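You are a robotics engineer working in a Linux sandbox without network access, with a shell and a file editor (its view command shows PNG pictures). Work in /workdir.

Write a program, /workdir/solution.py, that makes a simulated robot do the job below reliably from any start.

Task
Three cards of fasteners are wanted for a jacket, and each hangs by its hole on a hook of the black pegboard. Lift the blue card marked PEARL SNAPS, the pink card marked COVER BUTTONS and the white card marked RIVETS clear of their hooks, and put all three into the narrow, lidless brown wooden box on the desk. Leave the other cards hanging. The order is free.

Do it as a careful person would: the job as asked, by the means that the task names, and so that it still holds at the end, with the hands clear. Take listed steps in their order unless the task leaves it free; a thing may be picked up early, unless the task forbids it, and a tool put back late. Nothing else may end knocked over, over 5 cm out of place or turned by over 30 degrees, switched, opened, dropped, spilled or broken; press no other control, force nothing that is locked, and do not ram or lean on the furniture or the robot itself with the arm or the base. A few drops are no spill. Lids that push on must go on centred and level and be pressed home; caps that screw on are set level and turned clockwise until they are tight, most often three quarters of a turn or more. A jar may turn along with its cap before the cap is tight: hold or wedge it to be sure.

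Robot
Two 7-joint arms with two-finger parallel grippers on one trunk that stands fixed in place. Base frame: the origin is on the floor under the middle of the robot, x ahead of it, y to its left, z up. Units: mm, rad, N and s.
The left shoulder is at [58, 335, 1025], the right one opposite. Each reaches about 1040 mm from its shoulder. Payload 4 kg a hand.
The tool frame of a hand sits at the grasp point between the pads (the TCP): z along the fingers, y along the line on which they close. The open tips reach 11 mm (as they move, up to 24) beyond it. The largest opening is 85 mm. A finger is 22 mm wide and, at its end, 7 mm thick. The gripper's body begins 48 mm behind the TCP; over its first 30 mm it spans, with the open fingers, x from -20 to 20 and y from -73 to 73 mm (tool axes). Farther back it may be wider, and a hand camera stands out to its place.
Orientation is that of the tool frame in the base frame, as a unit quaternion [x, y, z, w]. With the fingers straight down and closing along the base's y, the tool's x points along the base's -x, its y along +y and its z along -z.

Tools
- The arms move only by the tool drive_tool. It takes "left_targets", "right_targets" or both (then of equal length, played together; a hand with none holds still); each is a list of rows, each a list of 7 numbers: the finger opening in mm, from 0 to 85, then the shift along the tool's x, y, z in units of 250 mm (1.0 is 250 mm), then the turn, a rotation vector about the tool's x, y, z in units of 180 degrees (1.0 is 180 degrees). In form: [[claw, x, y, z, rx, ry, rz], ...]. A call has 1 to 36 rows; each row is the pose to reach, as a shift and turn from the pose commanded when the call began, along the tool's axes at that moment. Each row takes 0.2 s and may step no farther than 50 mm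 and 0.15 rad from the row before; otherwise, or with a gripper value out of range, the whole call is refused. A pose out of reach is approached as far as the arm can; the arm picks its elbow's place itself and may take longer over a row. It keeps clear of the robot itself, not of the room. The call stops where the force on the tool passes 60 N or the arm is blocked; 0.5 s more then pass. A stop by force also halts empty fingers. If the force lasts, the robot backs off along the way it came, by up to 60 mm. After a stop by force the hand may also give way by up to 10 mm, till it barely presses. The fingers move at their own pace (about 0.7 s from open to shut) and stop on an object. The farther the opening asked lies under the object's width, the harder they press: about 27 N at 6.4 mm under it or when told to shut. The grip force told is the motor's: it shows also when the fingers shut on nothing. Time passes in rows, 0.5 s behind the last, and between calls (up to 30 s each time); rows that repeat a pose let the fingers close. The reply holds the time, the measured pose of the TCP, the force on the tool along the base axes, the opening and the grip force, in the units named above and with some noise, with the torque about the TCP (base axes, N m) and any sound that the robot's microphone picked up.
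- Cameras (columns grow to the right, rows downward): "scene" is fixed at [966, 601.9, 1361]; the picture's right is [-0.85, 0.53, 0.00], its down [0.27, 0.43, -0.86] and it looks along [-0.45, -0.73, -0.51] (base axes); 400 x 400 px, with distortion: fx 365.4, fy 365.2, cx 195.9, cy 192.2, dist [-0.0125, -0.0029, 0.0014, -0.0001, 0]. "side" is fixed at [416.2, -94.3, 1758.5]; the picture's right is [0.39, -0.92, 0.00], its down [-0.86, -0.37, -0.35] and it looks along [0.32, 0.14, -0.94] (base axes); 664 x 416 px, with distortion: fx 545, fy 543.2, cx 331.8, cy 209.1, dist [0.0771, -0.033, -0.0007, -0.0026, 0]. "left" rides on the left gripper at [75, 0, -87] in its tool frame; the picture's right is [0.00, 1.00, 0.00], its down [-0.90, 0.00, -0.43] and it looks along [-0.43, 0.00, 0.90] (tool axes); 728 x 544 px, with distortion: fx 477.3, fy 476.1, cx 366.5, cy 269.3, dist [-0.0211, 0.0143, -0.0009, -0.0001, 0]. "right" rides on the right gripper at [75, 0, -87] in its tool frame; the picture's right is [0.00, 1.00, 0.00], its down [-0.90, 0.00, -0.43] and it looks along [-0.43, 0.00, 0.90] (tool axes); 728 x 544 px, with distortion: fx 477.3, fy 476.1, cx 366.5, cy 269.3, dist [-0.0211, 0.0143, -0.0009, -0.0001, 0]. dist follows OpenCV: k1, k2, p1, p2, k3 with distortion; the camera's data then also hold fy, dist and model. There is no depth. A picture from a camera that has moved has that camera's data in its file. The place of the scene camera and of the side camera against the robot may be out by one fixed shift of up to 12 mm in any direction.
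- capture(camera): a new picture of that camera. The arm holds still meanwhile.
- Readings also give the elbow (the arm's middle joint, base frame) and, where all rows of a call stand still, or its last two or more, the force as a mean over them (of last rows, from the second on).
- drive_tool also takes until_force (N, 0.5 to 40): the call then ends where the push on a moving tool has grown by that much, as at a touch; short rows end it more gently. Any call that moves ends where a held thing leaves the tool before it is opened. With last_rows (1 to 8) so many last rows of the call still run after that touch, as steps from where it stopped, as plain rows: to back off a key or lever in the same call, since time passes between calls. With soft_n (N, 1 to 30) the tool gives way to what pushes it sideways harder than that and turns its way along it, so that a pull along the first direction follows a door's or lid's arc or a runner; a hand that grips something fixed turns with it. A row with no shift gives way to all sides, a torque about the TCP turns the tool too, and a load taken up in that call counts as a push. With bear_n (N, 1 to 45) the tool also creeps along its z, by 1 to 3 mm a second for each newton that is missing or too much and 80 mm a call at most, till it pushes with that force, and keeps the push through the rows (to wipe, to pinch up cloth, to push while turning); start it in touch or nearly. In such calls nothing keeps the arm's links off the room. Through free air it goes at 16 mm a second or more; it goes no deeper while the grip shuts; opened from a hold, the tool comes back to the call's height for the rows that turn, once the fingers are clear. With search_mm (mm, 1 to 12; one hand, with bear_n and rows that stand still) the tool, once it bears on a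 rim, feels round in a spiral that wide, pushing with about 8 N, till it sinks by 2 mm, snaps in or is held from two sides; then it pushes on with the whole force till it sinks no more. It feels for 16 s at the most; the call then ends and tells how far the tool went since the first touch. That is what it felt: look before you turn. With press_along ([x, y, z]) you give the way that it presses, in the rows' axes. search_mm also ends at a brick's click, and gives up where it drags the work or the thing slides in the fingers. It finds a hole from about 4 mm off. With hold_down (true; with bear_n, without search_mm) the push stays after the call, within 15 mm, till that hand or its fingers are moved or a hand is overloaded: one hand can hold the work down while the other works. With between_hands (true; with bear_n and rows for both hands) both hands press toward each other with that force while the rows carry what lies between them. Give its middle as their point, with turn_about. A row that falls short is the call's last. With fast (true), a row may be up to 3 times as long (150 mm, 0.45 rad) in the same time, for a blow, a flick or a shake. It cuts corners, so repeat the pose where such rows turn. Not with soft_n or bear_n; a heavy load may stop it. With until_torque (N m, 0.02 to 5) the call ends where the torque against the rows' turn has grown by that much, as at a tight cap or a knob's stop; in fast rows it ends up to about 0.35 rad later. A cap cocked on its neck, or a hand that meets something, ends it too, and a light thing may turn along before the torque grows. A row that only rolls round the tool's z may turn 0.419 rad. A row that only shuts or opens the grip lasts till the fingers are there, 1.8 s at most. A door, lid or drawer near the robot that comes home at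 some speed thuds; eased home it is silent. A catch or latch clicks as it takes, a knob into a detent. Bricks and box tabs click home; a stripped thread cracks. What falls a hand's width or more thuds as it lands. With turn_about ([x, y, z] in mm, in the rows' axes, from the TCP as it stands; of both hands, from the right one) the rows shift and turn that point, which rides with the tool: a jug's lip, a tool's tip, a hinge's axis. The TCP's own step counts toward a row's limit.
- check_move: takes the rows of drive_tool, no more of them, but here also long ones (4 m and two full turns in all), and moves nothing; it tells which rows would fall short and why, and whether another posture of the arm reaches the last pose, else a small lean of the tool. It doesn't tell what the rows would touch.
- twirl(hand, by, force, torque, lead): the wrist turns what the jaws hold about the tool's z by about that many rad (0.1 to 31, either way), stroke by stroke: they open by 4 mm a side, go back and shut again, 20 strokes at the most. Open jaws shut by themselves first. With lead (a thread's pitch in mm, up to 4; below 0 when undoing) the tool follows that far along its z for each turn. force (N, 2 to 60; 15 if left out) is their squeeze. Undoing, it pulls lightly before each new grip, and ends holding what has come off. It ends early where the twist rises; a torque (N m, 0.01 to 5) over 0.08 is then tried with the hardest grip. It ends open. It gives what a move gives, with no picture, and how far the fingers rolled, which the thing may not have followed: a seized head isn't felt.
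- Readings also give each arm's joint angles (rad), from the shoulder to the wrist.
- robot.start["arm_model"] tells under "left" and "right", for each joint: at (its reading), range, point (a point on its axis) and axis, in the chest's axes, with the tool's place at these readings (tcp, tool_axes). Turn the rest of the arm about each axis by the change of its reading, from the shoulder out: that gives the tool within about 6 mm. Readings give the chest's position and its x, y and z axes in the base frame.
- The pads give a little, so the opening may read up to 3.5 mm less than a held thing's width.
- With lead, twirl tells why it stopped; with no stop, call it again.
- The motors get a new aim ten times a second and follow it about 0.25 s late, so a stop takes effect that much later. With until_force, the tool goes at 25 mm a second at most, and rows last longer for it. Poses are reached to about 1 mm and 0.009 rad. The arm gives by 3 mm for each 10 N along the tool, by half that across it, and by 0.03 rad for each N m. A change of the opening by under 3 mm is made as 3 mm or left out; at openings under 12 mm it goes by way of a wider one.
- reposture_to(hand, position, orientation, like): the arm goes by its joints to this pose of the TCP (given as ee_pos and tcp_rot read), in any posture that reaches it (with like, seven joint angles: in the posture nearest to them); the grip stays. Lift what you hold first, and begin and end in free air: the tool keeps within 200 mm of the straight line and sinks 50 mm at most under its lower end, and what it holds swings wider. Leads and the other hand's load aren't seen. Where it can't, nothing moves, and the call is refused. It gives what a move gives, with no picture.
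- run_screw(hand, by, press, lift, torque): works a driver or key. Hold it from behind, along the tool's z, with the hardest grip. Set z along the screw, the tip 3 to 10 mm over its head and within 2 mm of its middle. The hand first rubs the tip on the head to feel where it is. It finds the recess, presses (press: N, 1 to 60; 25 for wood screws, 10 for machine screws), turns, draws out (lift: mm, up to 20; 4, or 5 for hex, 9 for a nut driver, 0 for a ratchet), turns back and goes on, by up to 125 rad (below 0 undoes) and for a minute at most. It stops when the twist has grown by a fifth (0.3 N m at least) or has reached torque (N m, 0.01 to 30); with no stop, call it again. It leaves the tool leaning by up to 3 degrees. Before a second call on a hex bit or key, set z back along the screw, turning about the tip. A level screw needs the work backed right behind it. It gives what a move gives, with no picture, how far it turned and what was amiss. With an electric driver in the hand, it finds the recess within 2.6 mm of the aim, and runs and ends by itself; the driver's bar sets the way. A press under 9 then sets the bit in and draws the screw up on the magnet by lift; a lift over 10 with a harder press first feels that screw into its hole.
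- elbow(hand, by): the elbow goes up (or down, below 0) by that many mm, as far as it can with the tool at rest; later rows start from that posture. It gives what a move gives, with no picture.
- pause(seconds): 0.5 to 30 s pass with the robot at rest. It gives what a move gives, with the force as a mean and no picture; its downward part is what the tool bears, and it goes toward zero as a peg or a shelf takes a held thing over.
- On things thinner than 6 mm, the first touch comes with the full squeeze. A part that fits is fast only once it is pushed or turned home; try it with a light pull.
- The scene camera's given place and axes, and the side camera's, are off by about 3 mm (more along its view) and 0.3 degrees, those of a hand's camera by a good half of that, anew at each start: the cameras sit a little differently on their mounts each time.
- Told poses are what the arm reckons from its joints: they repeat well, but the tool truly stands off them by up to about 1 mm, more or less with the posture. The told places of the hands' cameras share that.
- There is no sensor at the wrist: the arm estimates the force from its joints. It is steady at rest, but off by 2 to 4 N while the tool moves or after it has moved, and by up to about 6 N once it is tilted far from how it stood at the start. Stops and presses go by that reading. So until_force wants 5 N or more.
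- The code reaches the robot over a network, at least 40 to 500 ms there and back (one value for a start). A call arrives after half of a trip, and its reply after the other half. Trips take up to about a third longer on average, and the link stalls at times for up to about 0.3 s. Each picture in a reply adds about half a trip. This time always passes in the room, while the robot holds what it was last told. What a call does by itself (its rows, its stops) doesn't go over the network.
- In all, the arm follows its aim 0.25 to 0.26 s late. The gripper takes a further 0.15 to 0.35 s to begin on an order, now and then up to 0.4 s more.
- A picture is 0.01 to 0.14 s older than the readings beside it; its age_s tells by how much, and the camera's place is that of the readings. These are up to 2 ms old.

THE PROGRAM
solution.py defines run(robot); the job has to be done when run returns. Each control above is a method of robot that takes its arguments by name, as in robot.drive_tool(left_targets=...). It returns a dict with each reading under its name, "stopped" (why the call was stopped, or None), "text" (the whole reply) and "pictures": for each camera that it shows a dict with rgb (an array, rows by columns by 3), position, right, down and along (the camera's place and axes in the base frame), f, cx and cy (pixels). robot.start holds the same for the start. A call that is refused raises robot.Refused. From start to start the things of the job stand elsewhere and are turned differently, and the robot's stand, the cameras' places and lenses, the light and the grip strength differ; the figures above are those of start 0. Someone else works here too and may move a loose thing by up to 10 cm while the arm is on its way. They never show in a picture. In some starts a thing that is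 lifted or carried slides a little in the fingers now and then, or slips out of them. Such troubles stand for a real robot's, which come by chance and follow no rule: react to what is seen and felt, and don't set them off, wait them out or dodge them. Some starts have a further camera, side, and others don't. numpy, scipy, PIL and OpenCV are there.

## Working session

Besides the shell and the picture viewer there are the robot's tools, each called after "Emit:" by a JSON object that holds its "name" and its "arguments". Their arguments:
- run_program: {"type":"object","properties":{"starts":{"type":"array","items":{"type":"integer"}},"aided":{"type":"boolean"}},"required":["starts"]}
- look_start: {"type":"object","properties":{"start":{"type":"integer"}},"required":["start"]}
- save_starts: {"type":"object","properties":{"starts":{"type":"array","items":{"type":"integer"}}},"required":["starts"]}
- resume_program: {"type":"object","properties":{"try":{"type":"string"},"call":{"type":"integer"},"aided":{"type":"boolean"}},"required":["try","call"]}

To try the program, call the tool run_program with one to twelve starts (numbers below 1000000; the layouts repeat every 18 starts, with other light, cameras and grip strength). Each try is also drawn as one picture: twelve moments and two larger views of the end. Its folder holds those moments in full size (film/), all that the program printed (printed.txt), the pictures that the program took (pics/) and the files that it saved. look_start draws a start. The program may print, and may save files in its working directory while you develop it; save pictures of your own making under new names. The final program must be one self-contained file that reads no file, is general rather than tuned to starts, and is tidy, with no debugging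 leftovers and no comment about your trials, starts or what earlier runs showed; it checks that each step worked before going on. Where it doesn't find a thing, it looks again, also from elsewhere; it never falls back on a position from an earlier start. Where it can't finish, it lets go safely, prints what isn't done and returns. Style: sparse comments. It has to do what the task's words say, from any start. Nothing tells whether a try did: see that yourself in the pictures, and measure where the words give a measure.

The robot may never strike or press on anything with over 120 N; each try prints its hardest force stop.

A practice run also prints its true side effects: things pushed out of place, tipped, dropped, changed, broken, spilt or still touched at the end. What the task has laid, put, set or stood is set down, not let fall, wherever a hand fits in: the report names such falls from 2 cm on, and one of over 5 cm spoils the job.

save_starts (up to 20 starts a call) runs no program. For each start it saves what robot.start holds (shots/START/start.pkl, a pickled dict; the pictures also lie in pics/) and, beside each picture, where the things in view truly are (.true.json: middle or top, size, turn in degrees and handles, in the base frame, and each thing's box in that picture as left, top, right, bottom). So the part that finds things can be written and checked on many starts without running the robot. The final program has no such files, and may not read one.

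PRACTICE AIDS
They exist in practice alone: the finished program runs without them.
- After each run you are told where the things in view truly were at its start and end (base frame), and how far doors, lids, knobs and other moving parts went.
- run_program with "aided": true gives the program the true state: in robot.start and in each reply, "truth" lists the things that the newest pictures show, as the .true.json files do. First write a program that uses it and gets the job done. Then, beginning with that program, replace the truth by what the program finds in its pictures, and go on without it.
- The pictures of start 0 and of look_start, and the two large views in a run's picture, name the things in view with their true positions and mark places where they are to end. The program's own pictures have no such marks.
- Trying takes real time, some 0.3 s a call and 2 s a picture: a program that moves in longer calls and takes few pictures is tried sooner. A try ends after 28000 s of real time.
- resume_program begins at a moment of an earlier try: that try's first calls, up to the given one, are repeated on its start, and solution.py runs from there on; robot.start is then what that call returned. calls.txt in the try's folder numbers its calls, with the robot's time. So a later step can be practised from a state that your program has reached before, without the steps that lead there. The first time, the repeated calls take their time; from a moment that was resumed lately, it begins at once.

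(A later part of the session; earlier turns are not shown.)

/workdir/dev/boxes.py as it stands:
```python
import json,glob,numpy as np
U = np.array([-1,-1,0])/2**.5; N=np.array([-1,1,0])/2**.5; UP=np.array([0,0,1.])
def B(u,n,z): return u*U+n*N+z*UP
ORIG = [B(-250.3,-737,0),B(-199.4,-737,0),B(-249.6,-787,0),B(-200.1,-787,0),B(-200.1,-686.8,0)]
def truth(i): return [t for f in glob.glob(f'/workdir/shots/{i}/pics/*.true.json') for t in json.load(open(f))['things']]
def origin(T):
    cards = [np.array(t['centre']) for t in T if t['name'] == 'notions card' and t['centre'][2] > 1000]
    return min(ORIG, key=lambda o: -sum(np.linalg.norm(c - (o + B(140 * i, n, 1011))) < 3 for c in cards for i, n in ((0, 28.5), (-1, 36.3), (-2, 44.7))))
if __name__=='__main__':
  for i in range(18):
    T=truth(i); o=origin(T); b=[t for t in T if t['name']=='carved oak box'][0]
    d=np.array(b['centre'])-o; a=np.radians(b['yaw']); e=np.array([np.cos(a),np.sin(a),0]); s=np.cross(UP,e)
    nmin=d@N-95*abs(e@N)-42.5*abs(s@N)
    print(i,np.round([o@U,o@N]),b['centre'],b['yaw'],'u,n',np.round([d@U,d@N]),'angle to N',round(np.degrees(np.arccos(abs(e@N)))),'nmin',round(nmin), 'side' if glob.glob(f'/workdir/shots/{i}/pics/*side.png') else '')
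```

```bash
cd /workdir && cat src/c_see.py src/d_find.py src/e_box.py
```

```text
# ---------------------------------------------------------------- pictures

class View:
    """A picture with its camera. What the given balls hide counts as unseen (NaN)."""

    def __init__(self, picture, shift=0.0, hiding=()):
        self.rgb = np.asarray(picture["rgb"], np.uint8)
        self.eye = Pose(np.array(picture["position"], float) + shift,
                        np.column_stack([picture["right"], picture["down"], picture["along"]]).astype(float))
        self.focal = np.array([picture["f"], picture.get("fy", picture["f"])], float)
        self.centre = np.array([picture["cx"], picture["cy"]], float)
        self.dist = np.array(picture.get("dist", np.zeros(5)), float)
        self.hidden = np.zeros(self.rgb.shape[:2], np.uint8)
        for balls in hiding:
            depth = self.eye.to_local(balls[:, :3])[:, 2]
            near = depth > balls[:, 3] + 25
            for (x, y), r in zip(self.project(balls[near, :3]), (balls[near, 3] + 1.5) * self.focal[0] / depth[near]):
                cv2.circle(self.hidden, (int(x), int(y)), int(r) + 2, 1, -1)
        self.image = cv2.GaussianBlur(self.rgb / np.float32(100), (0, 0), 0.7)
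        self.image[self.hidden > 0] = np.nan

    def project(self, points):
        local = self.eye.to_local(points)
        flat = np.clip(local[..., :2] / np.maximum(local[..., 2:], 1), -1.6, 1.6)
        x, y = flat[..., 0], flat[..., 1]
        k1, k2, p1, p2, k3 = self.dist
        r = np.minimum(x * x + y * y, 1.2)
        grow = 1 + r * (k1 + r * (k2 + r * k3))
        bent = [x * grow + 2 * p1 * x * y + p2 * (r + 2 * x * x), y * grow + p1 * (r + 2 * y * y) + 2 * p2 * x * y]
        return np.stack(bent, axis=-1) * self.focal + self.centre

    def ray(self, pixel):
        return unit(self.eye.R @ [*((pixel - self.centre) / self.focal), 1.0])

    def pixel_size(self, point):
        return self.eye.to_local(point)[2] / self.focal[0]

    def sample(self, points):
        """The colours at which these points are seen, in hundreds of levels."""
        grid = self.project(points).reshape(len(points), -1, 2).astype(np.float32)
        return cv2.remap(self.image, grid, None, cv2.INTER_LINEAR, borderValue=(math.nan,) * 3).reshape(points.shape)

    def flatten(self, plane, half, step):
        """What lies in the x-y plane of a pose; columns run along its x and rows along its y."""
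        x, y = np.meshgrid(*(np.arange(-round(h / step), round(h / step) + 1) * step for h in half))
        return self.sample(plane.to_world(np.dstack([x, y, 0 * x])))


def edge(a, b, across, pieces, sign=0):
    """An edge as short pieces: (points, the way across, +1 if that way is darker or 0 if unknown)."""
    points = np.linspace(a, b, 5 * pieces).reshape(pieces, 5, 3)
    return [(piece, np.array(across, float), sign) for piece in points]


def edge_strength(view, edges, places, turns, blur):
    """For each placing of the edges, how sharp a step the picture shows at each piece."""
    points, across, signs = (np.array(part) for part in zip(*edges))
    reach = max(blur, 0.8 * view.pixel_size(places[0] + turns[0] @ points.mean(axis=(0, 1))))
    sides = np.array([points + k * reach * across[:, None] for k in (-1, 1, -2.5, 2.5)])
    world = (sides.reshape(-1, 3) @ turns.transpose(0, 2, 1) + places[:, None]).reshape(-1, *sides.shape)
    colours = view.sample(world)
    step = (colours[:, 0] - colours[:, 1] - 0.3 * (colours[:, 2] - colours[:, 3])).mean(axis=2)
    return np.where(signs, np.maximum(step.mean(axis=2), 0), np.sqrt((step ** 2).mean(axis=2)))


def fit(views, outline, pose, moves, sizes, knee=0.6):
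    """Shifts and turns a pose until its outline lies on the edges in the views.

    outline(eye) lists the edges seen from eye, in the thing's own axes. Each of moves is a shift and a
    turn (base axes) that displaces the outline by about 1 mm; sizes are the search steps, coarse to fine.
    Edges much stronger than knee all count alike.
    """
    span = {1: 12, 2: 8, 3: 3, 4: 2}[len(moves)]
    grid = np.array(sorted(itertools.product(range(-span, span + 1), repeat=len(moves)), key=np.linalg.norm))
    for size in sizes:
        tries = size * grid @ np.array(moves, float)
        places, turns = pose.p + tries[:, :3], Rotation.from_rotvec(tries[:, 3:]).as_matrix() @ pose.R
        score = 0
        for view in views:
            strength = edge_strength(view, outline(pose.to_local(view.eye.p)), places, turns, 0.7 * size)
            strength = np.where(np.isnan(strength), strength[0], strength)[:, ~np.isnan(strength[0])]
            score += (strength / (strength + knee)).sum(axis=1)
        best = int(np.argmax(score))
        pose = Pose(places[best], turns[best])
    return pose


def support(views, outline, pose, least):
    """The share of the outline's visible pieces that show a step of at least this strength, and their number."""
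    strength = np.hstack([edge_strength(view, outline(pose.to_local(view.eye.p)), pose.p[None], pose.R[None], 1.2)[0]
                          for view in views])
    seen = strength[~np.isnan(strength)]
    return (seen > least).sum() / max(1, len(seen)), len(seen)


def shift(direction):
    return [*direction, 0, 0, 0]


def spin(axis, radius):
    return [0, 0, 0, *(np.asarray(axis) / radius)]


def finger_outline(eye):
    edges = []
    for s in (-1, 1):
        edges += edge([11, s * 49.25, -24], [11, s * 49.25, 4], [0, s, 0], 3, 1)
        edges += edge([11, s * 44.15, -24], [11, s * 44.15, 4], [0, -s, 0], 3, 1)
        edges += edge([11, s * 44.6, -26.5], [11, s * 48.8, -26.5], [0, 0, -1], 3, 1)
        edges += edge([9, s * 42.6, -26.5], [-5, s * 42.6, -26.5], [0, 0, -1], 1)
        edges += edge([-11, s * 42.6, -18], [-11, s * 42.6, 4], [-1, 0, 0], 2)
    return edges


def mount_error(picture, tool):
    """How far a hand's camera sits from its told place (tool axes), going by the wide open fingers."""
    view = View(picture)
    view.image = np.log(view.image + 0.12)
    seen = fit([view], finger_outline, tool, [shift(a) for a in tool.R.T], (2, 1, 0.5, 0.25, 0.12))
    return -tool.to_local(seen.p)


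# ---------------------------------------------------------------- cards

def card_outline(eye, sign=1):
    edges = []
    for axis, pieces in ((0, 6), (1, 4)):
        for s in (-1, 1):
            across, along = s * np.eye(3)[axis], np.eye(3)[1 - axis] * (CARD[1 - axis] - 3)
            back = (eye @ across > CARD[axis]) == (eye[2] > 0)
            middle = across * CARD + [0, 0, -CARD[2] if back else CARD[2]]
            edges += edge(middle - along, middle + along, across, pieces, sign)
    return edges


def upright(normal):
    """The axes of a card or board that faces this way: right, up, out."""
    return axes(normal * [1, 1, 0], np.cross(UP, normal))


def fit_hanging(views, pose, sizes=(3, 2, 1, 0.5, 0.25)):
    right, up, out = pose.R.T
    depth = unit(pose.p - views[0].eye.p)
    across = axes(depth, UP).T[:2]
    moves = [shift(across[0]), shift(across[1]), shift(2.5 * depth), spin(UP, 30)]
    return fit(views, card_outline, pose, moves, sizes)


def card_from_corners(view, corners):
    """The upright card whose corners are seen at these pixels, or None if no card looks like that."""
    middle = corners.mean(axis=0)
    ray = view.ray(middle)
    place = view.eye.p + ray * view.focal[0] * math.sqrt(3 * CARD[0] * CARD[1] / cv2.contourArea(corners))
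    model = CARD * [[-1, -1, 0], [-1, 1, 0], [1, 1, 0], [1, -1, 0]]

    def posed(q):
        return Pose(q[:3], turn(UP, q[3]) @ upright(-ray))

    rough = view.project(posed([*place, 0] * np.ones(4)).to_world(model))
    rings = [np.roll(ring, k, axis=0) for ring in (corners, corners[::-1]) for k in range(4)]
    ring = min(rings, key=lambda r: np.linalg.norm(r - rough))
    best = min((least_squares(lambda q: (view.project(posed(q).to_world(model)) - ring).ravel(), [*place, yaw])
                for yaw in (-30, 30)), key=lambda found: found.cost)
    size = np.linalg.norm(ring[0] - ring[2])
    return posed(best.x) if np.abs(best.fun).max() < 1.5 + 0.015 * size and abs(best.x[3]) < 68 else None


def find_cards(view):
    """The upright cards that stand out from a dark ground in one view."""
    bright = np.where(view.hidden, 0, cv2.GaussianBlur(view.rgb, (0, 0), 0.8).max(axis=2))
    found = []
    for level in (75, 105, 140, 175):
        mask = cv2.morphologyEx((bright > level).astype(np.uint8), cv2.MORPH_OPEN, np.ones((3, 3), np.uint8))
        for contour in cv2.findContours(mask, cv2.RETR_LIST, cv2.CHAIN_APPROX_SIMPLE)[0]:
            hull = cv2.convexHull(contour).astype(np.float32)
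            area = cv2.contourArea(hull)
            if area < 500 or len(hull) < 4 or cv2.contourArea(contour) < 0.85 * area:
                continue
            corners = cv2.approxPolyDP(hull, 0.03 * cv2.arcLength(hull, True), True)[:, 0]
            if len(corners) != 4 or any(cv2.pointPolygonTest(hull, view.project(c.p), False) > 0 for c in found):
                continue
            pose = card_from_corners(view, corners)
            if pose is None or not 120 < np.linalg.norm(pose.p - view.eye.p) < 1200:
                continue
            pose = fit_hanging([view], pose, (2, 1.5, 1, 0.5))
            share, seen = support([view], card_outline, pose, 0.25)
            if share >= 0.8 and seen >= 14:
                found.append(pose)
    return found


def fit_held(view, tool, held):
    """Where a pinched card sits in the tool frame, or None if the view doesn't show it there."""
    def outline(eye):
        return card_outline(eye, 0)

    x, y, z = tool.R.T
    guesses = [Pose(held.p, turn([0, 1, 0], deg) @ held.R) for deg in (0, -20, 20)]
    fits = [fit([view], outline, tool @ guess, [shift(x), shift(z), spin(y, 50)], (4, 3, 2, 1, 0.5), 0.3)
            for guess in guesses]
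    (share, seen), pose = max(((support([view], outline, pose, 0.12), pose) for pose in fits), key=lambda f: f[0])
    return tool.inverse() @ pose if share >= 0.75 and seen >= 10 else None


def card_colour(view, pose):
    """The colour of a card's bare face, in hundreds of levels."""
    face = view.flatten(pose, CARD[:2] - 4, 3).reshape(-1, 3)
    face = face[~np.isnan(face[:, 0])]
    return np.median(face, axis=0) if len(face) > 40 else np.full(3, np.nan)


def colour_name(rgb):
    red, green, blue = rgb
    if blue > 1.22 * red and blue > 0.6:
        return "blue"
    if red > 1.08 * green and blue > 0.55 * red and green > 0.55 * red and blue - green > -0.25 * (red - green):
        return "pink"
    return "white" if min(rgb) > 0.7 * max(rgb) and max(rgb) > 1.0 else "other"


def lettering(title, width):
    """A picture of the title in bold capitals, this many pixels wide, light on dark."""
    sheet = np.zeros((120, 80 * len(title) + 40), np.uint8)
    x = 20
    for letter in title:
        cv2.putText(sheet, letter, (x, 90), cv2.FONT_HERSHEY_SIMPLEX, 3, 255, 11, cv2.LINE_AA)
        x += 26 if letter == " " else cv2.getTextSize(letter, cv2.FONT_HERSHEY_SIMPLEX, 3, 5)[0][0]
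    x, y, w, h = cv2.boundingRect(sheet)
    return cv2.resize(sheet[y:y + h, x:x + w], (width, round(0.95 * h * width / w)), interpolation=cv2.INTER_AREA)


def title_match(view, pose, title):
    """How well the words at the head of a card match the title, up to 1."""
    head = pose @ Pose(np.array([0, 34.5, CARD[2]]), turn([1, 0, 0], 180))
    ink = -view.flatten(head, (36, 11), 1 / 3).mean(axis=2)
    if np.isnan(ink).any():
        return 0.0

    def strokes(image):
        return cv2.GaussianBlur(image - image.mean(axis=1, keepdims=True), (0, 0), 1.5)

    return max(cv2.matchTemplate(strokes(ink)[:, 3:-3], strokes(lettering(title, width).astype(np.float32)),
                                 cv2.TM_CCOEFF_NORMED).max() for width in range(180, 202, 3))


def board_behind(views, card, R):
    """The plane behind a card on which the pegboard's holes agree between two views, or None."""

    def agreement(plane):
        grains = []
        for view in views:
            grey = np.log(view.flatten(plane, (230, 150), 2).mean(axis=2) + 0.1)
            grain = cv2.GaussianBlur(grey, (0, 0), 1) - cv2.GaussianBlur(grey, (15, 15), 3)
            bright = cv2.dilate((~(grey < -0.2)).astype(np.uint8), np.ones((15, 15), np.uint8))
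            grains.append(np.where(bright, np.nan, np.clip(grain, -0.06, 0.06)))
        both = ~np.isnan(grains[0] + grains[1])
        return np.corrcoef(grains[0][both], grains[1][both])[0, 1] if both.sum() > 1500 else -1.0

    plane = max((Pose(card.p - R[:, 2] * depth, R) for depth in np.arange(6, HOOK_LENGTH, 2.0)), key=agreement)
    for size in (1.0, 0.5):
        plane = max((Pose(plane.p + plane.R[:, 2] * size * i, turn(UP, 0.4 * size * j) @ plane.R)
                     for i in (-1, 0, 1) for j in (-1, 0, 1)), key=agreement)
    return plane if agreement(plane) > 0.4 else None


# ---------------------------------------------------------------- the box

def box_outline(eye, empty=False):
    """The rim's near inner and far outer edges, and in an empty box the floor's."""
    inner, rim, floor = BOX - WALL, BOX[2] - 0.8, WALL - BOX[2]
    edges = []
    for axis, pieces in ((0, 4), (1, 8)):
        for s in (-1, 1):
            across, along = s * np.eye(3)[axis], np.eye(3)[1 - axis] * (inner[1 - axis] - 2)

            def line(out, z):
                return edge(across * out + UP * z - along, across * out + UP * z + along, across, pieces)

            near = eye @ across > inner[axis] - 4
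            edges += line(inner[axis] + 0.5 if near else BOX[axis] - 0.5, rim)
            for piece in line(inner[axis], floor) if empty and not near else ():
                at_rim = piece[0] + (eye - piece[0]) * (rim - floor) / (eye[2] - floor)
                if np.all(np.abs(at_rim[:, :2]) < inner[:2]) and np.all(at_rim @ across > 3 - inner[axis]):
                    edges.append(piece)
    return edges


def fit_box(views, pose, empty, height=False):
    def outline(eye):
        return box_outline(eye, empty)

    along, across, turning = shift(pose.R[:, 0]), shift(pose.R[:, 1]), spin(UP, 70)
    for moves in ([across, turning], [along], [across, turning]):
        pose = fit(views, outline, pose, moves, [1.4], 0.08)
    lift = [shift(1.5 * unit(views[0].eye.p - pose.p))] if height else []
    return fit(views, outline, pose, [along, across, turning] + lift, (1, 0.5), 0.15)


def box_score(views, pose, empty):
    """How well the views bear out a box here, up to 1: crisp edges, and wood all round the rim."""
    def outline(eye):
        return box_outline(eye, empty)

    corners = (BOX - [WALL / 2, WALL / 2, 0]) * [[-1, -1, 1], [1, -1, 1], [1, 1, 1], [-1, 1, 1]]
    ring = pose.to_world([np.linspace(corners[i - 1], corners[i], 20) for i in range(4)])
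    colours = np.vstack([view.sample(ring).reshape(-1, 3) for view in views])
    colours = colours[~np.isnan(colours[:, 0])]
    if len(colours) < 15:
        return 0.0
    return np.mean([support(views, outline, pose, least)[0] for least in (0.02, 0.04, 0.08)]) * wooden(colours).mean()


def wooden(colours):
    red, green, blue = np.moveaxis(colours, -1, 0)
    return (red > 1.12 * green) & (green > 1.12 * blue) & (red > 0.25)


def box_guesses(view, around, radius, count):
    """The likeliest places of the box with its middle at the height of around, best first."""
    step, found = 3.0, []
    for yaw in range(0, 180, 4):
        plane = Pose(around + UP * BOX[2], turn(UP, yaw))
        image = view.flatten(plane, radius + BOX[:2] + 15, step)
        grey, wood = np.log(image.mean(axis=2) + 0.2), wooden(image).astype(np.float32)
        eye = plane.to_local(view.eye.p)
        place = np.meshgrid(*((np.arange(n) - n // 2) * step for n in grey.shape[::-1]))
        score, brown = 0, 0
        for axis in (0, 1):
            window = [1, 1]
            window[1 - axis] = round(2 * (BOX[1 - axis] - WALL) / step) | 1

            def at(values, out):
                return np.roll(values, -round(out / step), axis=1 - axis)

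            rise = np.nan_to_num(np.clip(at(grey, step) - at(grey, -step), -0.3, 0.3))
            rise, timber = cv2.blur(rise, window), cv2.blur(wood, window)
            for s in (-1, 1):
                near = s * (eye[axis] - place[axis]) > BOX[axis] - WALL
                lip = np.where(near, at(rise, s * (BOX[axis] - WALL)), at(rise, s * BOX[axis]))
                score += np.sqrt(np.abs(lip))
                brown += at(timber, s * (BOX[axis] - WALL / 2)) / 4
        middle = np.nan_to_num(grey, nan=np.nanmedian(grey))
        hollow = cv2.blur(middle, (65, 29)) * 65 * 29 - cv2.blur(middle, (57, 23)) * 57 * 23
        hollow = hollow / (65 * 29 - 57 * 23) - cv2.blur(middle, (49, 17))
        score = (score + 2 * np.minimum(np.abs(hollow), 0.3)) * brown ** 2 * (np.hypot(*place) < radius)
        for _ in range(2):
            _, best, _, (i, j) = cv2.minMaxLoc(score)
            found.append((best, Pose(around + plane.R @ [place[0][j, i], place[1][j, i], 0], plane.R)))
            cv2.circle(score, (i, j), 8, 0, -1)
    guesses = []
    for _, pose in sorted(found, key=lambda f: -f[0]):
        if len(guesses) < count and all(box_moved(pose, other) > 20 for other in guesses):
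            guesses.append(pose)
    return guesses


def box_moved(a, b):
    """How far the ends of the box lie apart between two poses."""
    return np.linalg.norm(a.p - b.p) + BOX[0] * abs(a.R[:, 0] @ b.R[:, 1])


def find_box(views, around, radius, empty):
    """The box's pose near around and its score."""
    guesses = [guess for view in views for guess in box_guesses(view, around, radius, 2)]
    fits = [fit_box(views, guess, empty) for guess in guesses]
    return max(((pose, box_score(views, pose, empty)) for pose in fits), key=lambda found: found[1])
```

```bash
cd /workdir && cat src/t_mech.py src/t_look.py dev/data.py dev/fake.py
```

```text
import itertools
def trace(*a):
    with np.printoptions(precision=2, suppress=True, linewidth=200):
        print(*a)

def block(frame, lo, hi):
    lo, hi = np.array(lo, float), np.array(hi, float)
    return Pose(frame.to_world((lo + hi) / 2), frame.R), (hi - lo) / 2

def run(robot):
    R, L = Arm(robot, 'right'), Arm(robot, 'left')
    U = unit([-1, -1, 0]); N = unit([-1, 1, 0])
    def B(u, n, z): return u * U + n * N + z * UP
    ORIG = [B(-250.3,-737,0),B(-199.4,-737,0),B(-249.6,-787,0),B(-200.1,-787,0),B(-200.1,-686.8,0)]
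    cards = [np.array(t['centre']) for t in robot.start['truth'] if t['name'] == 'notions card' and t['centre'][2] > 1000]
    o = min(ORIG, key=lambda o: -sum(np.linalg.norm(c - (o + B(140 * i, n, 1011))) < 3 for c in cards for i, n in ((0, 28.5), (-1, 36.3), (-2, 44.7))))
    board = Pose(o, np.column_stack([U, UP, N]))
    blocks = [block(board, [-2000, 0, -500], [2000, 2500, 47]), block(board, [-900, 1108, 0], [240, 1285, 83]), block(board, [-900, 1057, 0], [700, 1068, 61]), block(board, [-900, 897, 0], [700, 908, 61]), block(board, [-2000, 0, 0], [-190, 760, 700])]
    state = {}
    def shot(cam, tag=''):
        r = robot.capture(camera=cam)
        for t in r.get('truth', []):
            if t['name'] == 'carved oak box': state['box'] = Pose(np.array(t['centre']), turn(UP, t['yaw']))
            if t['name'] == 'notions card' and (t['yaw'], t['tilt']) != (-135, 2):
                state['card'] = t
                trace('    ', tag, 'board', board.to_local(t['centre']), 'box', state['box'].to_local(t['centre']), 'tool', R.pose.to_local(t['centre']), t['yaw'], t['tilt'], t['foot_top_z'])
    t = [t for t in robot.start['truth'] if t['name'] == 'carved oak box'][0]; state['box'] = Pose(np.array(t['centre']), turn(UP, t['yaw']))
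    hubs = [[np.array([280, -330, 1150.])], [np.array([480, -100, 1080.])], [np.array([250, -400, 1150.]), np.array([450, -100, 1100.])]]
    assert L.travel(aiming(np.array([540, 370, 1290.]), [715, -60, 860], UP), [], [])
    blocks.insert(0, block(L.pose, [-60, -75, -330], [105, 75, 15])); trace('left', L.pose.p, L.joints)
    shot('left')
    def grasp_axes(th, beta=32):
        w = -U * math.cos(math.radians(th)) - N * math.sin(math.radians(th))
        return axes(w * math.cos(math.radians(beta)) - UP * math.sin(math.radians(beta)), -UP), w
    bp = state['box'].p
    d = 220 - board.to_local(R.pose.p)[2]
    if d > 0: assert R.move(R.pose.shifted(N * d))
    back = unit((R.shoulder - bp) * [1, 1, 0]); left = np.cross(back, UP)
    for eye in (bp + back * 120 + UP * 300,):
        assert R.travel(aiming(eye, bp + back * 25, -back), blocks, hubs)
        shot('right')
    for eye in (o + B(-170, 350, 1020), o + B(40, 310, 1020)):
        assert R.travel(aiming(eye, o + B(-130, 35, 1050), -UP), blocks, hubs)
        shot('right')
    #LOOKEND
    side = None
    for k, (card, n0, th, phi, nh, ov, deep) in enumerate([(0, 28.5, 52, 47, 40, 15, 26), (-1, 36.3, 40, 36, 39, 18, 24), (-2, 44.7, 38, 34, 46, 20, 24)]):
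        zg = 987
        def open_pose(th, ov, side):
            R0, w0 = grasp_axes(th); y = R0[:, 1] * np.sign(R0[:, 1] @ N)
            return Pose(o + B(140 * card + 37.5, n0 - 0.8, zg) + y * (42.5 - side) + w0 * ov - R0[:, 2] * tip_reach(85), R0)
        a = open_pose(th + 8, -25, 5)
        R.opening = 85; assert R.travel(a.shifted(B(-30, 75, 10)), blocks, hubs)
        shot('right')
        R.move(a, mm=20)
        R.move(open_pose(th + 6, 5, 5), open_pose(th, ov, 2), mm=8, rad=0.04)
        shot('right', 'pre')
        R1, w1 = grasp_axes(phi)
        end = Pose(o + B(140 * card, nh, zg) - w1 * (37.5 - deep) - R1[:, 2] * 24.3, R1)
        ts = np.linspace(0, 1, 19)[1:]
        R.play([R.aim.blend(end, t) for t in ts] + [end], [85 - 76 * t for t in ts] + [9])
        shot('right', 'caged')
        R.fingers(0)
        shot('right', 'closed')
        R.move(end.shifted(B(0, 3, 1.5)), end.shifted(B(0, 72 - nh, 3.5)), mm=4)
        R.move(end.shifted(B(-30, 130 - nh, 4)), mm=30)
        show = Pose(np.array([state['box'].p[0] - 40, state['box'].p[1], 990]), grasp_axes(45)[0])
        assert R.travel(show, blocks, hubs)
        shot('right'); shot('left', 'held')
        c = R.pose.to_local(state['card']['centre']); c[1] = 0
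        R.held = Pose(c, R1.T @ np.column_stack([-w1, UP, np.cross(-w1, UP)]))
        box = state['box']
        walls = [block(box, [-95, 34.5, -33.5], [95, 42.5, 33.5]), block(box, [-95, -42.5, -33.5], [95, -34.5, 33.5]),
                 block(box, [87, -42.5, -33.5], [95, 42.5, 33.5]), block(box, [-95, -42.5, -33.5], [-87, 42.5, 33.5])]
        options = []
        for way, sy, lean, tilt, shift in itertools.product((1, -1), (1, -1), (20, 26, 32), (0, -7, 7), (0, -12, 12)):
            s, e2 = sy * box.R[:, 1], way * box.R[:, 0]
            Rc = turn(np.cross(UP, s), lean) @ turn(s, tilt) @ np.column_stack([UP, e2, np.cross(UP, e2)])
            corners = (CARD * [[-1, -1, 0], [-1, 1, 0]]) @ Rc.T
            centre = box.p + e2 * shift + UP * (-25.5 + 4 + 3.5 * k - corners[:, 2].min()) - s * (28 + (corners @ s).min())
            goal = Pose(centre, Rc) @ R.held.inverse()
            above = goal.shifted(UP * 72 + s * 10)
            slack, room = np.min(list(R.rehearse([above, goal], blocks[:5])), axis=0)
            inner = clearance(carried(hand_balls(12), goal), walls)
            if slack > 0.05 and room > 5 and inner > 3:
                cost = abs(lean - 20) + abs(tilt) * 1.5 + abs(shift) * .4 + 60 * max(0, .4 - slack) + max(0, 25 - room) + 2 * max(0, 7 - inner) + (40 if side is not None and s @ side < 0 else 0) + 3 * R.aim.apart(above)[1]
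                options.append((cost, goal, above, Rc[:, 0], s, (way, sy, lean, tilt, shift, round(slack, 2), round(room), round(inner, 1))))
        for cost, goal, above, e1, side, note in sorted(options, key=lambda o: o[0])[:12]:
            path = R.route(above, blocks + walls, hubs)
            if path: break
        trace('option', round(cost), note, len(path), len(options))
        R.play(path, [0] * len(path))
        shot('right')
        R.move(goal.shifted(UP * 10 + side * 1.5), mm=12)
        R.move(goal, mm=3)
        shot('right', 'down')
        R.held = None
        R.fingers(12)
        shot('right', 'open')
        R.move(goal.shifted(e1 * 35), mm=4)
        R.move(goal.shifted(e1 * 60 + 50 * UP), mm=25)
        shot('right', 'away'); shot('left', 'away')
import itertools
def trace(*a):
    with np.printoptions(precision=2, suppress=True, linewidth=200):
        print(*a, file=open('log.txt', 'a'))

def block(frame, lo, hi):
    lo, hi = np.array(lo, float), np.array(hi, float)
    return Pose(frame.to_world((lo + hi) / 2), frame.R), (hi - lo) / 2

def run(robot):
    R, L = Arm(robot, 'right'), Arm(robot, 'left')
    U = unit([-1, -1, 0]); N = unit([-1, 1, 0])
    def B(u, n, z): return u * U + n * N + z * UP
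    ORIG = [B(-250.3,-737,0),B(-199.4,-737,0),B(-249.6,-787,0),B(-200.1,-787,0),B(-200.1,-686.8,0)]
    cards = [np.array(t['centre']) for t in robot.start['truth'] if t['name'] == 'notions card' and t['centre'][2] > 1000]
    o = min(ORIG, key=lambda o: -sum(np.linalg.norm(c - (o + B(140 * i, n, 1011))) < 3 for c in cards for i, n in ((0, 28.5), (-1, 36.3), (-2, 44.7))))
    board = Pose(o, np.column_stack([U, UP, N]))
    blocks = [block(board, [-2000, 0, -500], [2000, 2500, 47]), block(board, [-900, 1108, 0], [240, 1285, 83]), block(board, [-900, 1057, 0], [700, 1068, 61]), block(board, [-900, 897, 0], [700, 908, 61]), block(board, [-2000, 0, 0], [-190, 760, 700])]
    state = {}
    def shot(cam, tag=''):
        r = robot.capture(camera=cam)
        for t in r.get('truth', []):
            if t['name'] == 'carved oak box': state['box'] = Pose(np.array(t['centre']), turn(UP, t['yaw']))
            if t['name'] == 'notions card' and (t['yaw'], t['tilt']) != (-135, 2):
                state['card'] = t
                trace('    ', tag, 'board', board.to_local(t['centre']), 'box', state['box'].to_local(t['centre']), 'tool', R.pose.to_local(t['centre']), t['yaw'], t['tilt'], t['foot_top_z'])
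    t = [t for t in robot.start['truth'] if t['name'] == 'carved oak box'][0]; state['box'] = Pose(np.array(t['centre']), turn(UP, t['yaw']))
    hubs = [[np.array([280, -330, 1150.])], [np.array([480, -100, 1080.])], [np.array([250, -400, 1150.]), np.array([450, -100, 1100.])]]
    assert L.travel(aiming(np.array([540, 370, 1290.]), [715, -60, 860], UP), [], [])
    blocks.insert(0, block(L.pose, [-60, -75, -330], [105, 75, 15])); trace('left', L.pose.p, L.joints)
    shot('left')
    def grasp_axes(th, beta=32):
        w = -U * math.cos(math.radians(th)) - N * math.sin(math.radians(th))
        return axes(w * math.cos(math.radians(beta)) - UP * math.sin(math.radians(beta)), -UP), w
    bp = state['box'].p
    d = 220 - board.to_local(R.pose.p)[2]
    if d > 0: assert R.move(R.pose.shifted(N * d))
    back = unit((R.shoulder - bp) * [1, 1, 0]); left = np.cross(back, UP)
    for eye in (bp + back * 120 + UP * 300,):
        assert R.travel(aiming(eye, bp + back * 25, -back), blocks, hubs)
        shot('right')
    for eye in (o + B(-170, 350, 1020), o + B(40, 310, 1020)):
        assert R.travel(aiming(eye, o + B(-130, 35, 1050), -UP), blocks, hubs)
        shot('right')
    for card, n0, th in [(0, 28.5, 52), (-2, 44.7, 38)]:
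        R0 = grasp_axes(th + 8)[0]
        look = Pose(o + B(140 * card, n0, 1011) - 235 * (R0 @ HAND_CAMERA.R)[:, 2], R0 @ HAND_CAMERA.R) @ HAND_CAMERA.inverse()
        assert R.travel(look, blocks, hubs)
        shot('right')
import sys,glob,json,pickle,re,time,numpy as np,cv2
sys.path.insert(0,'/workdir/dev')
from tools import load
from boxes import truth,origin,B,U,N
from mont import mont
np.set_printoptions(precision=1,suppress=True,linewidth=200)
def trace(*a): print(*a)
for f in ['a_head','b_robot','c_see']+[g.split('/')[-1][:-3] for g in sorted(glob.glob('/workdir/src/[de]_*.py'))]:
    exec(compile(open(f'/workdir/src/{f}.py').read(),f,'exec'))
def eye_of(c): return Pose(np.array(c['position']),np.column_stack([c['right'],c['down'],c['along']]))
def told_mount(s,h):
    st=pickle.load(open(f'/workdir/shots/{s}/start.pkl','rb'))
    return Pose(np.array(st[h+'_ee_pos']),Rotation.from_quat(st[h+'_tcp_rot']).as_matrix()).inverse()@eye_of(st['pictures'][h])
def tool_of(path):
    s=int(re.search(r'(?:start|shots/)(\d+)/',path)[1]); h=path.split('_')[-1][:-4]
    return eye_of(load(path))@told_mount(s,h).inverse()
def view(path,gap=85,extra=(),off=np.zeros(3),hide=True):
    c=load(path); hid=list(extra); sh=0
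    if path.endswith(('left.png','right.png')):
        t=tool_of(path); sh=t.R@off
        if hide: hid.append(carried(hand_balls(gap),t))
    return View(c,sh,hid)
def pics(run): return [f for f in sorted(glob.glob(f'/workdir/runs/{run}/pics/*.png')) if '/000_' not in f]
def truebox(s):
    b=[t for t in truth(s%18) if t['name']=='carved oak box'][0]; return Pose(np.array(b['centre'])+[0,0,.5],turn(UP,b['yaw']))
def trueboard(s): return Pose(origin(truth(s%18)),np.column_stack([U,UP,N]))
LOOK=(0,1,2,7,9,10,13,17)
def show(a): return np.nan_to_num(a*100)[:,:,::-1].clip(0,255).astype(np.uint8)
# kinematic stand-in for the robot, to shake out planning errors offline
import pickle, json, glob, sys, numpy as np, math, time
from scipy.spatial.transform import Rotation
S={}; exec(open('/workdir/solution.py').read(),S)
class Fake:
    class Refused(Exception): pass
    def __init__(s,i):
        s.start=pickle.load(open(f'/workdir/shots/{i}/start.pkl','rb'))
        s.start['truth']=[t for f in glob.glob(f'/workdir/shots/{i}/pics/*.true.json') for t in json.load(open(f))['things']]
        s.st=dict(s.start); s.arms={k:S['Arm'](s,k) for k in ('left','right')}; s.rows=0
    def drive_tool(s,left_targets=None,right_targets=None,**kw):
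        k='left' if left_targets else 'right'; rows=np.array(left_targets or right_targets); a=s.arms[k]
        assert len(rows)<=36
        prev=base=a.aim
        for r in rows:
            p=base@S['Pose'](r[1:4]*250,Rotation.from_rotvec(r[4:]*math.pi).as_matrix())
            d,an=prev.apart(p); assert d<=50 and an<=.15,(d,an); prev=p
            q,e,w=a.posture(p,.3); q[[4,6]]=(a.joints+S['wrap'](q-a.joints))[[4,6]]; a.joints=q
        a.aim=p; s.st['t']+=.2*len(rows)+.5; g=max(3,rows[-1][0])
        s.st.update({k+'_ee_pos':p.p,k+'_tcp_rot':Rotation.from_matrix(p.R).as_quat(),k+'_joint angles':q,k+'_elbow':e,k+'_finger_gap':g,k+'_finger_force':25 if g==3 else 0})
        return dict(s.st)
    def capture(s,camera):
        p=s.arms['right'].aim
        return {'truth':[dict(name='notions card',centre=p.to_world([-26,0,23]),yaw=0,tilt=0,foot_top_z=0)]}
if __name__=='__main__':
    for i in map(int,sys.argv[2:]):
        out=[]
        if sys.argv[1]=='q': S['trace']=lambda *a: out.append(a)
        f=Fake(i); t=time.time()
        try: S['run'](f); print(i,'ok',round(f.st['t']),round(time.time()-t,1), *[str(a[1:]).replace('np.float64','') for a in out if a[0]=='option'])
        except Exception as e:
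            import traceback; ln=traceback.extract_tb(e.__traceback__)[-1].lineno; print(i,'FAIL',repr(e),open('/workdir/solution.py').read().splitlines()[ln-1].strip()[:80],len(out))
```

```bash
cd /workdir && ls runs runs/008_start5 runs/008_start5/pics | head -120; cat runs/008_start5/printed.txt | cut -c1-220 | head -90
```

```text
runs:
002_start1
003_start0
004_start0
005_start0
006_start5
007_start5
008_start5
009_start0
009_start1
009_start10
009_start13
009_start17
009_start2
009_start7
009_start9

runs/008_start5:
calls.txt
film
film.png
pics
printed.txt
solution.py

runs/008_start5/pics:
000_left.json
000_left.png
000_right.json
000_right.png
000_scene.json
000_scene.png
000_side.json
000_side.png
004_left.json
004_left.png
009_right.json
009_right.png
011_right.json
011_right.png
014_right.json
014_right.png
016_right.json
016_right.png
018_right.json
018_right.png
022_right.json
022_right.png
025_right.json
025_right.png
027_right.json
027_right.png
032_right.json
032_right.png
033_left.json
033_left.png
037_right.json
037_right.png
041_right.json
041_right.png
043_right.json
043_right.png
047_right.json
047_right.png
048_left.json
048_left.png
052_right.json
052_right.png
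056_right.json
056_right.png
059_right.json
059_right.png
061_right.json
061_right.png
066_right.json
066_right.png
067_left.json
067_left.png
071_right.json
071_right.png
075_right.json
075_right.png
077_right.json
077_right.png
081_right.json
081_right.png
082_left.json
082_left.png
086_right.json
086_right.png
090_right.json
090_right.png
092_right.json
092_right.png
095_right.json
095_right.png
099_right.json
099_right.png
100_left.json
100_left.png
104_right.json
104_right.png
107_right.json
107_right.png
110_right.json
110_right.png
113_right.json
113_right.png
114_left.json
114_left.png
left 4.7 [ 533.5  229.8 1128. ] off 0.5 0.006 [ 0.18  0.34  0.09  1.2  -0.16  1.52  0.37] sw -0.01 [ 0.1  0.8 -0.5] 85.0 0.1 
left 9.3 [ 567.1  243.2 1210.5] off 0.5 0.008 [ 0.28  0.41  0.54  0.9  -0.52  1.77 -1.99] sw -0.27 [-0.3  0.1  0.1] 85.0 0.0 
right 11.5 [ 198.9 -461.5 1128.5] off 0.3 0.003 [-0.76 -0.3   0.    1.83  0.    1.6  -2.38] sw 0.02 [-1.7  0.4  0.9] 85.0 0.1 
right 16.6 [ 459.4 -138.9 1038.9] off 0.7 0.004 [ 0.03  0.04 -0.48  1.99  0.18  0.61 -1.  ] sw 0.04 [-1.3 -0.2  2.1] 85.0 0.0 
right 18.8 [ 545.9  -32.2 1008.6] off 0.7 0.006 [ 0.33  0.33 -0.42  1.87  0.92  0.46 -0.87] sw 0.17 [-0.2 -1.4  1.4] 85.0 0.0 
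right 20.9 [ 562.8  -91.1 1009.1] off 0.7 0.005 [-0.34  0.39 -0.87  1.96  0.53  0.22 -0.41] sw 0.35 [-0.6 -0.6  2.2] 85.0 0.0 
right 26.2 [ 574.9  -90.5 1037.7] off 0.7 0.003 [ 0.67  0.76 -0.45  1.31  1.22  1.67  0.98] sw 0.34 [-2.2  1.2 -1.2] 85.0 0.1 
right 28.3 [ 541.4 -167.6 1035.7] off 0.7 0.004 [ 0.41  0.38 -0.54  2.02  1.45  1.13  0.92] sw 0.23 [2.4 0.1 0.8] 85.0 0.0 
right 30.1 [ 524.8 -232.2 1003.3] off 1.0 0.007 [ 0.25  0.28 -0.49  2.33  1.79  0.91  0.69] sw 0.16 [1.  0.4 0.6] 85.0 0.1 
right 32.3 [ 557.8 -306.5  992.8] off 0.8 0.004 [ 0.02  0.29 -0.4   2.37  2.12  0.75  0.58] sw 0.14 [1.4 0.  1.9] 85.0 0.1 
right 34.5 [ 591.5 -312.1  992.9] off 0.6 0.004 [-0.15  0.32 -0.41  2.32  2.44  0.61  0.52] sw 0.15 [2.  0.3 1.4] 85.0 0.0 
right 39.5 [ 566.8 -315.   999.7] off 0.3 0.003 [-0.31  0.25 -0.48  2.39  2.71  0.54  0.38] sw 0.15 [ 2.  -0.1  1.5] 10.1 0.0 
     caged board [  -6.38 1011.     32.02] box [-75.35 308.05 218.  ] tool [-31.94  -0.49  29.86] -178.0 7 [945.0, 1077.0]
right 41.4 [ 566.1 -316.8  999.2] off 2.3 0.011 [-0.32  0.25 -0.48  2.4   2.71  0.55  0.36] sw 0.15 [-0.4 -2.9  1.5] 3.1 24.0 
     closed board [  -4.25 1012.     31.31] box [-75.21 310.28 219.  ] tool [-33.07  -0.37  28.82] 178.0 4 [944.0, 1079.0]
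right 44.4 [ 544.  -292.3 1003.5] off 0.3 0.003 [-0.22  0.2  -0.48  2.44  2.57  0.56  0.42] sw 0.12 [1.1 0.  0.6] 2.7 24.4 
right 45.8 [ 524.9 -230.  1003.7] off 0.6 0.002 [ 0.04  0.21 -0.52  2.43  2.19  0.69  0.59] sw 0.14 [0.7 0.4 2.5] 2.7 23.6 
right 47.9 [619.9  -3.4 989.7] off 0.7 0.005 [ 0.47  0.64 -0.55  1.8   1.76  0.97  1.01] sw 0.35 [2.5 0.6 0.7] 2.7 23.6 
      board [-265.18 1002.    215.87] box [ -1.84  -0.78 209.  ] tool [-32.79  -0.41  29.13] 180.0 4 [935.0, 1070.0]
     held board [-265.18 1002.    215.87] box [ -1.84  -0.78 209.  ] tool [-32.79  -0.41  29.13] 180.0 4 [935.0, 1070.0]
option 8 (1, 1, 20, 0, 0, np.float64(0.48), 91, np.float64(13.7)) 28 33
right 54.3 [586.8 -53.3 988.4] off 0.5 0.005 [ 0.31  0.46 -0.53  1.81  1.26  0.68 -1.26] sw 0.27 [ 0.6 -0.6  0.9] 2.7 24.0 
right 56.5 [668.1 -17.6 917.5] off 0.9 0.004 [ 0.36  0.72 -0.42  1.52  1.13  0.63 -1.95] sw 0.31 [0.1 0.8 1.3] 2.7 23.8 
      board [-272.25  871.    215.87] box [-4.49 -7.34 78.  ] tool [-33.11   0.03  37.59] -126.0 94 [831.0, 912.0]
right 59.0 [670.8  -9.9 855.9] off 0.6 0.006 [ 0.44  0.81 -0.3   1.55  1.26  0.53 -2.13] sw 0.24 [ 0.8 -0.2  2.2] 2.7 23.8 
right 60.6 [674.2 -10.3 850.6] off 5.4 0.006 [ 0.44  0.82 -0.28  1.55  1.27  0.51 -2.15] sw 0.23 [ 4.2 -1.9  7. ] 3.1 23.7 
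     down board [-281.44  806.    217.99] box [ -5.97 -16.66  13.  ] tool [-33.28  -0.37  35.48] -118.0 92 [768.0, 843.0]
right 62.7 [674.1 -10.2 850.4] off 5.2 0.007 [ 0.44  0.82 -0.28  1.55  1.27  0.51 -2.15] sw 0.23 [2.4 0.  2. ] 12.1 0.1 
     open board [-280.03  803.    217.99] box [ -5.44 -15.34  10.  ] tool [-34.75   1.92  37.1 ] -114.0 90 [768.0, 838.0]
right 65.7 [667.1 -19.3 879. ] off 0.3 0.004 [ 0.41  0.76 -0.32  1.57  1.21  0.54 -2.08] sw 0.24 [1.8 0.6 0.5] 12.1 0.0 
right 67.1 [663.2 -27.  952.3] off 0.6 0.003 [ 0.34  0.66 -0.43  1.52  1.03  0.66 -1.85] sw 0.29 [-0.6 -0.5  2.1] 12.1 0.0 
     away board [-265.88  785.    212.33] box [-5.38 -0.11 -8.  ] tool [-92.54  37.98 135.75] -113.0 90 [768.0, 803.0]
     away board [-265.88  785.    212.33] box [-5.38 -0.11 -8.  ] tool [-92.54  37.98 135.75] -113.0 90 [768.0, 803.0]
right 73.1 [ 623.4 -107.   990.5] off 0.5 0.004 [ 0.3   0.47 -0.43  1.95  1.72  0.69  0.14] sw 0.22 [2.  0.  0.7] 84.6 0.0 
right 75.3 [ 609.7 -133.  1002.8] off 0.5 0.004 [ 0.36  0.42 -0.35  2.07  1.9   0.73  0.83] sw 0.17 [ 1.4 -1.3  0.9] 84.6 0.1 
      board [-265.88  785.    212.33] box [-5.38 -0.11 -8.  ] tool [159.11 129.1  156.97] -113.0 90 [768.0, 803.0]
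right 77.5 [ 641.4 -207.8  993.1] off 0.7 0.005 [ 0.15  0.42 -0.32  2.11  2.19  0.61  0.7 ] sw 0.15 [0.2 0.3 1.8] 84.6 0.0 
right 79.8 [ 678.8 -206.2  992.7] off 1.0 0.003 [-0.01  0.47 -0.37  2.03  2.45  0.46  0.66] sw 0.20 [2.1 0.4 1.5] 84.6 0.0 
     pre board [-265.88  785.    212.33] box [-5.38 -0.11 -8.  ] tool [173.96 200.49 113.81] -113.0 90 [768.0, 803.0]
right 84.8 [ 665.3 -222.8  999.7] off 0.5 0.004 [-0.17  0.44 -0.47  2.08  2.64  0.42  0.58] sw 0.23 [2.5 1.3 1.4] 9.8 0.1 
     caged board [-265.88  785.    212.33] box [-5.38 -0.11 -8.  ] tool [164.57 214.35 141.67] -113.0 90 [768.0, 803.0]
     caged board [-142.14 1011.     37.68] box [-120.97  180.05  218.  ] tool [-28.76   0.28  24.66] -166.0 4 [945.0, 1078.0]
right 86.7 [ 665.  -223.5  999.6] off 0.7 0.008 [-0.17  0.44 -0.48  2.08  2.64  0.42  0.57] sw 0.23 [ 1.6 -0.8  1.9] 3.1 23.7 
     closed board [-265.88  785.    212.33] box [-5.38 -0.11 -8.  ] tool [165.27 214.72 141.21] -113.0 90 [768.0, 803.0]
     closed board [-140.73 1012.     37.68] box [-120.44  181.36  219.  ] tool [-29.26   0.24  23.51] -171.0 2 [945.0, 1078.0]
right 89.7 [ 641.8 -199.8 1003.4] off 0.4 0.004 [-0.09  0.4  -0.46  2.13  2.54  0.46  0.6 ] sw 0.21 [1.6 1.6 1.3] 2.7 23.6 
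right 91.1 [ 622.2 -138.2 1003.6] off 1.0 0.001 [ 0.14  0.4  -0.41  2.12  2.29  0.54  0.71] sw 0.19 [ 1.3 -0.7  1.4] 2.7 23.6 
right 92.7 [620.2  -4.1 989.1] off 0.9 0.005 [ 0.58  0.6  -0.37  1.8   1.72  0.87  0.99] sw 0.24 [1.2 0.6 1.9] 2.7 24.1 
      board [-265.88  785.    212.33] box [-5.38 -0.11 -8.  ] tool [148.83  -1.1  146.68] -113.0 90 [768.0, 803.0]
      board [-260.23 1002.    220.82] box [  4.6    1.95 209.  ] tool [-29.46   0.12  22.57] -180.0 2 [935.0, 1068.0]
     held board [-265.88  785.    212.33] box [-5.38 -0.11 -8.  ] tool [148.83  -1.1  146.68] -113.0 90 [768.0, 803.0]
     held board [-260.93 1002.    220.11] box [  3.68   1.56 209.  ] tool [-29.99   0.12  23.42] -180.0 2 [935.0, 1068.0]
option 8 (1, 1, 20, 0, 0, np.float64(0.48), 91, np.float64(10.5)) 28 32
right 98.8 [587.9 -52.2 986.4] off 0.5 0.004 [ 0.45  0.44 -0.33  1.82  1.19  0.6  -1.23] sw 0.17 [ 0.  -1.5  0.5] 2.7 23.7 
right 101.0 [669.  -15.7 915.3] off 0.6 0.001 [ 0.48  0.7  -0.21  1.53  0.96  0.53 -1.86] sw 0.16 [0.7 0.9 0.9] 2.7 23.8 
      board [-265.88  785.    212.33] box [-5.38 -0.11 -8.  ] tool [-72.45  37.79 102.03] -113.0 90 [768.0, 803.0]
      board [-270.13  881.    217.99] box [-1.73 -6.17 88.  ] tool [-28.93  -0.83  25.35] -123.0 93 [841.0, 920.0]
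right 103.5 [672.   -7.2 853.6] off 0.8 0.003 [ 0.56  0.8  -0.09  1.55  1.09  0.41 -2.04] sw 0.09 [-0.2 -0.7  1.4] 2.7 23.4 
right 105.1 [673.4  -5.8 846.6] off 2.8 0.009 [ 0.56  0.81 -0.08  1.55  1.09  0.4  -2.05] sw 0.09 [ 1.1 -1.   5.2] 3.1 23.5 
     down board [-265.88  785.    212.33] box [-5.38 -0.11 -8.  ] tool [-36.22  24.61  44.13] -113.0 90 [768.0, 803.0]
     down board [-280.03  812.    222.23] box [ -1.5  -16.93  19.  ] tool [-29.27  -0.54  25.53] -122.0 93 [773.0, 851.0]
right 106.9 [673.1  -6.1 843.9] off 0.3 0.005 [ 0.57  0.81 -0.07  1.55  1.1   0.4  -2.06] sw 0.08 [ 1.  -0.2  1.5] 12.1 0.1 
     open board [-265.88  785.    212.33] box [-5.38 -0.11 -8.  ] tool [-35.08  22.89  42.2 ] -113.0 90 [768.0, 803.0]
     open board [-280.03  806.    220.82] box [ -2.81 -16.4   13.  ] tool [-29.72   0.42  28.79] -113.0 90 [772.0, 840.0]
right 110.0 [668.3 -17.7 876.9] off 0.4 0.003 [ 0.53  0.74 -0.13  1.57  1.04  0.44 -1.98] sw 0.11 [-1.2 -0.1  0.8] 12.1 0.0 
right 111.3 [664.3 -25.4 950.7] off 1.0 0.005 [ 0.44  0.64 -0.26  1.52  0.89  0.59 -1.76] sw 0.18 [0.1 0.3 0.6] 12.1 0.0 
     away board [-265.88  785.    212.33] box [-5.38 -0.11 -8.  ] tool [-91.41  39.24 133.93] -113.0 90 [768.0, 803.0]
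     away board [-264.47  789.    215.16] box [-2.23  0.14 -4.  ] tool [-92.06  38.11 129.  ] -113.0 90 [771.0, 806.0]
     away board [-265.88  785.    212.33] box [-5.38 -0.11 -8.  ] tool [-91.41  39.24 133.93] -113.0 90 [768.0, 803.0]
     away board [-264.47  789.    215.16] box [-2.23  0.14 -4.  ] tool [-92.06  38.11 129.  ] -113.0 90 [771.0, 806.0]
right 117.3 [692.9 -28.  989.6] off 0.4 0.005 [ 0.43  0.65 -0.37  1.6   1.53  0.7   0.4 ] sw 0.25 [-1.9  2.5  1.2] 85.0 0.1 
right 119.5 [ 701.8  -28.9 1003.1] off 0.4 0.002 [ 0.48  0.65 -0.3   1.63  1.67  0.73  1.16] sw 0.21 [-0.9  0.5  1.7] 85.0 0.0 
      board [-265.88  785.    212.33] box [-5.38 -0.11 -8.  ] tool [204.54  22.08  84.4 ] -113.0 90 [768.0, 803.0]
      board [-264.47  789.    215.16] box [-2.23  0.14 -4.  ] tool [202.75  23.03  79.72] -113.0 90 [771.0, 806.0]
right 121.8 [ 733.6 -103.5  992.9] off 0.1 0.004 [ 0.33  0.63 -0.28  1.7   1.84  0.59  1.07] sw 0.19 [ 1.5 -0.2  1.3] 85.0 0.0 
right 124.0 [ 772.9 -100.5  992.8] off 0.4 0.005 [ 0.23  0.67 -0.28  1.61  1.95  0.41  1.13] sw 0.20 [ 0.8 -0.3  2.3] 85.0 0.0 
     pre board [-265.88  785.    212.33] box [-5.38 -0.11 -8.  ] tool [226.78 106.91  29.91] -113.0 90 [768.0, 803.0]
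     pre board [-264.47  789.    215.16] box [-2.23  0.14 -4.  ] tool [224.92 108.26  25.36] -113.0 90 [771.0, 806.0]
right 129.0 [ 758.9 -120.1 1000.1] off 0.3 0.004 [ 0.11  0.63 -0.36  1.7   2.15  0.36  1.02] sw 0.24 [0.8 0.  1.6] 9.0 0.1 
     caged board [-265.88  785.    212.33] box [-5.38 -0.11 -8.  ] tool [219.77 130.13  53.59] -113.0 90 [768.0, 803.0]
     caged board [-264.47  789.    215.16] box [-2.23  0.14 -4.  ] tool [217.83 131.67  49.13] -113.0 90 [771.0, 806.0]
     caged board [-280.03 1012.     45.45] box [-165.41   49.29  219.  ] tool [-28.42  -0.44  23.1 ] -165.0 4 [944.0, 1079.0]
right 130.8 [ 758.8 -120.6 1000. ] off 0.6 0.005 [ 0.11  0.63 -0.36  1.7   2.16  0.36  1.02] sw 0.24 [ 0.  -1.6  1.6] 3.1 23.2 
     closed board [-265.88  785.    212.33] box [-5.38 -0.11 -8.  ] tool [220.17 129.69  53.53] -113.0 90 [768.0, 803.0]
     closed board [-264.47  789.    215.16] box [-2.23  0.14 -4.  ] tool [218.22 131.24  49.08] -113.0 90 [771.0, 806.0]
     closed board [-280.03 1012.     45.45] box [-165.41   49.29  219.  ] tool [-28.56   0.08  23.27] -169.0 3 [945.0, 1079.0]
right 133.5 [ 740.7 -101.4 1003.3] off 0.4 0.004 [ 0.16  0.6  -0.36  1.73  2.11  0.39  1.03] sw 0.23 [ 0.2 -1.7  2.2] 2.7 23.4 
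right 135.0 [ 720.5  -38.9 1003.6] off 0.8 0.004 [ 0.32  0.62 -0.33  1.7   1.94  0.48  1.11] sw 0.22 [ 1.7 -0.6  3. ] 2.7 24.5 
right 136.7 [619.6  -4.7 990. ] off 0.8 0.004 [ 0.58  0.59 -0.36  1.81  1.73  0.85  0.97] sw 0.23 [0.2 1.2 2.8] 2.7 23.9 
      board [-265.88  785.    212.33] box [-5.38 -0.11 -8.  ] tool [149.79  -1.99 147.13] -113.0 90 [768.0, 803.0]
```

View /workdir/start0/pics/000_scene.png

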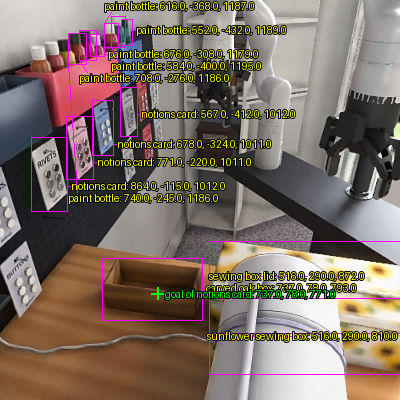

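```bash
cd /workdir && cat dev/mont.py | head -30; P=runs/008_start5/pics; python3 dev/mont.py 3 520 $P/004_left.png $P/009_right.png $P/014_right.png $P/016_right.png $P/032_right.png $P/033_left.png $P/037_right.png $P/047_right.png $P/114_left.png
```

```text
import sys,cv2,numpy as np
def mont(fs,cols=2,w=560,out='/workdir/dev/v.png'):
    ims=[]
    for f in fs:
        im=cv2.imread(f) if isinstance(f,str) else f
        h=int(w*.75); s=min(w/im.shape[1],h/im.shape[0]); im=cv2.resize(im,None,fx=s,fy=s,interpolation=cv2.INTER_AREA)
        t=np.zeros((h,w,3),np.uint8); t[:im.shape[0],:im.shape[1]]=im[:h,:w]
        if isinstance(f,str): cv2.putText(t,'/'.join(f.split('/')[-3::2])[:-4],(3,14),0,.45,(0,255,0),1)
        ims.append(t)
    while len(ims)%cols: ims.append(np.zeros_like(ims[0]))
    cv2.imwrite(out,np.vstack([np.hstack(ims[i:i+cols]) for i in range(0,len(ims),cols)]))
if __name__=='__main__': mont(sys.argv[3:],int(sys.argv[1]),int(sys.argv[2]))
```

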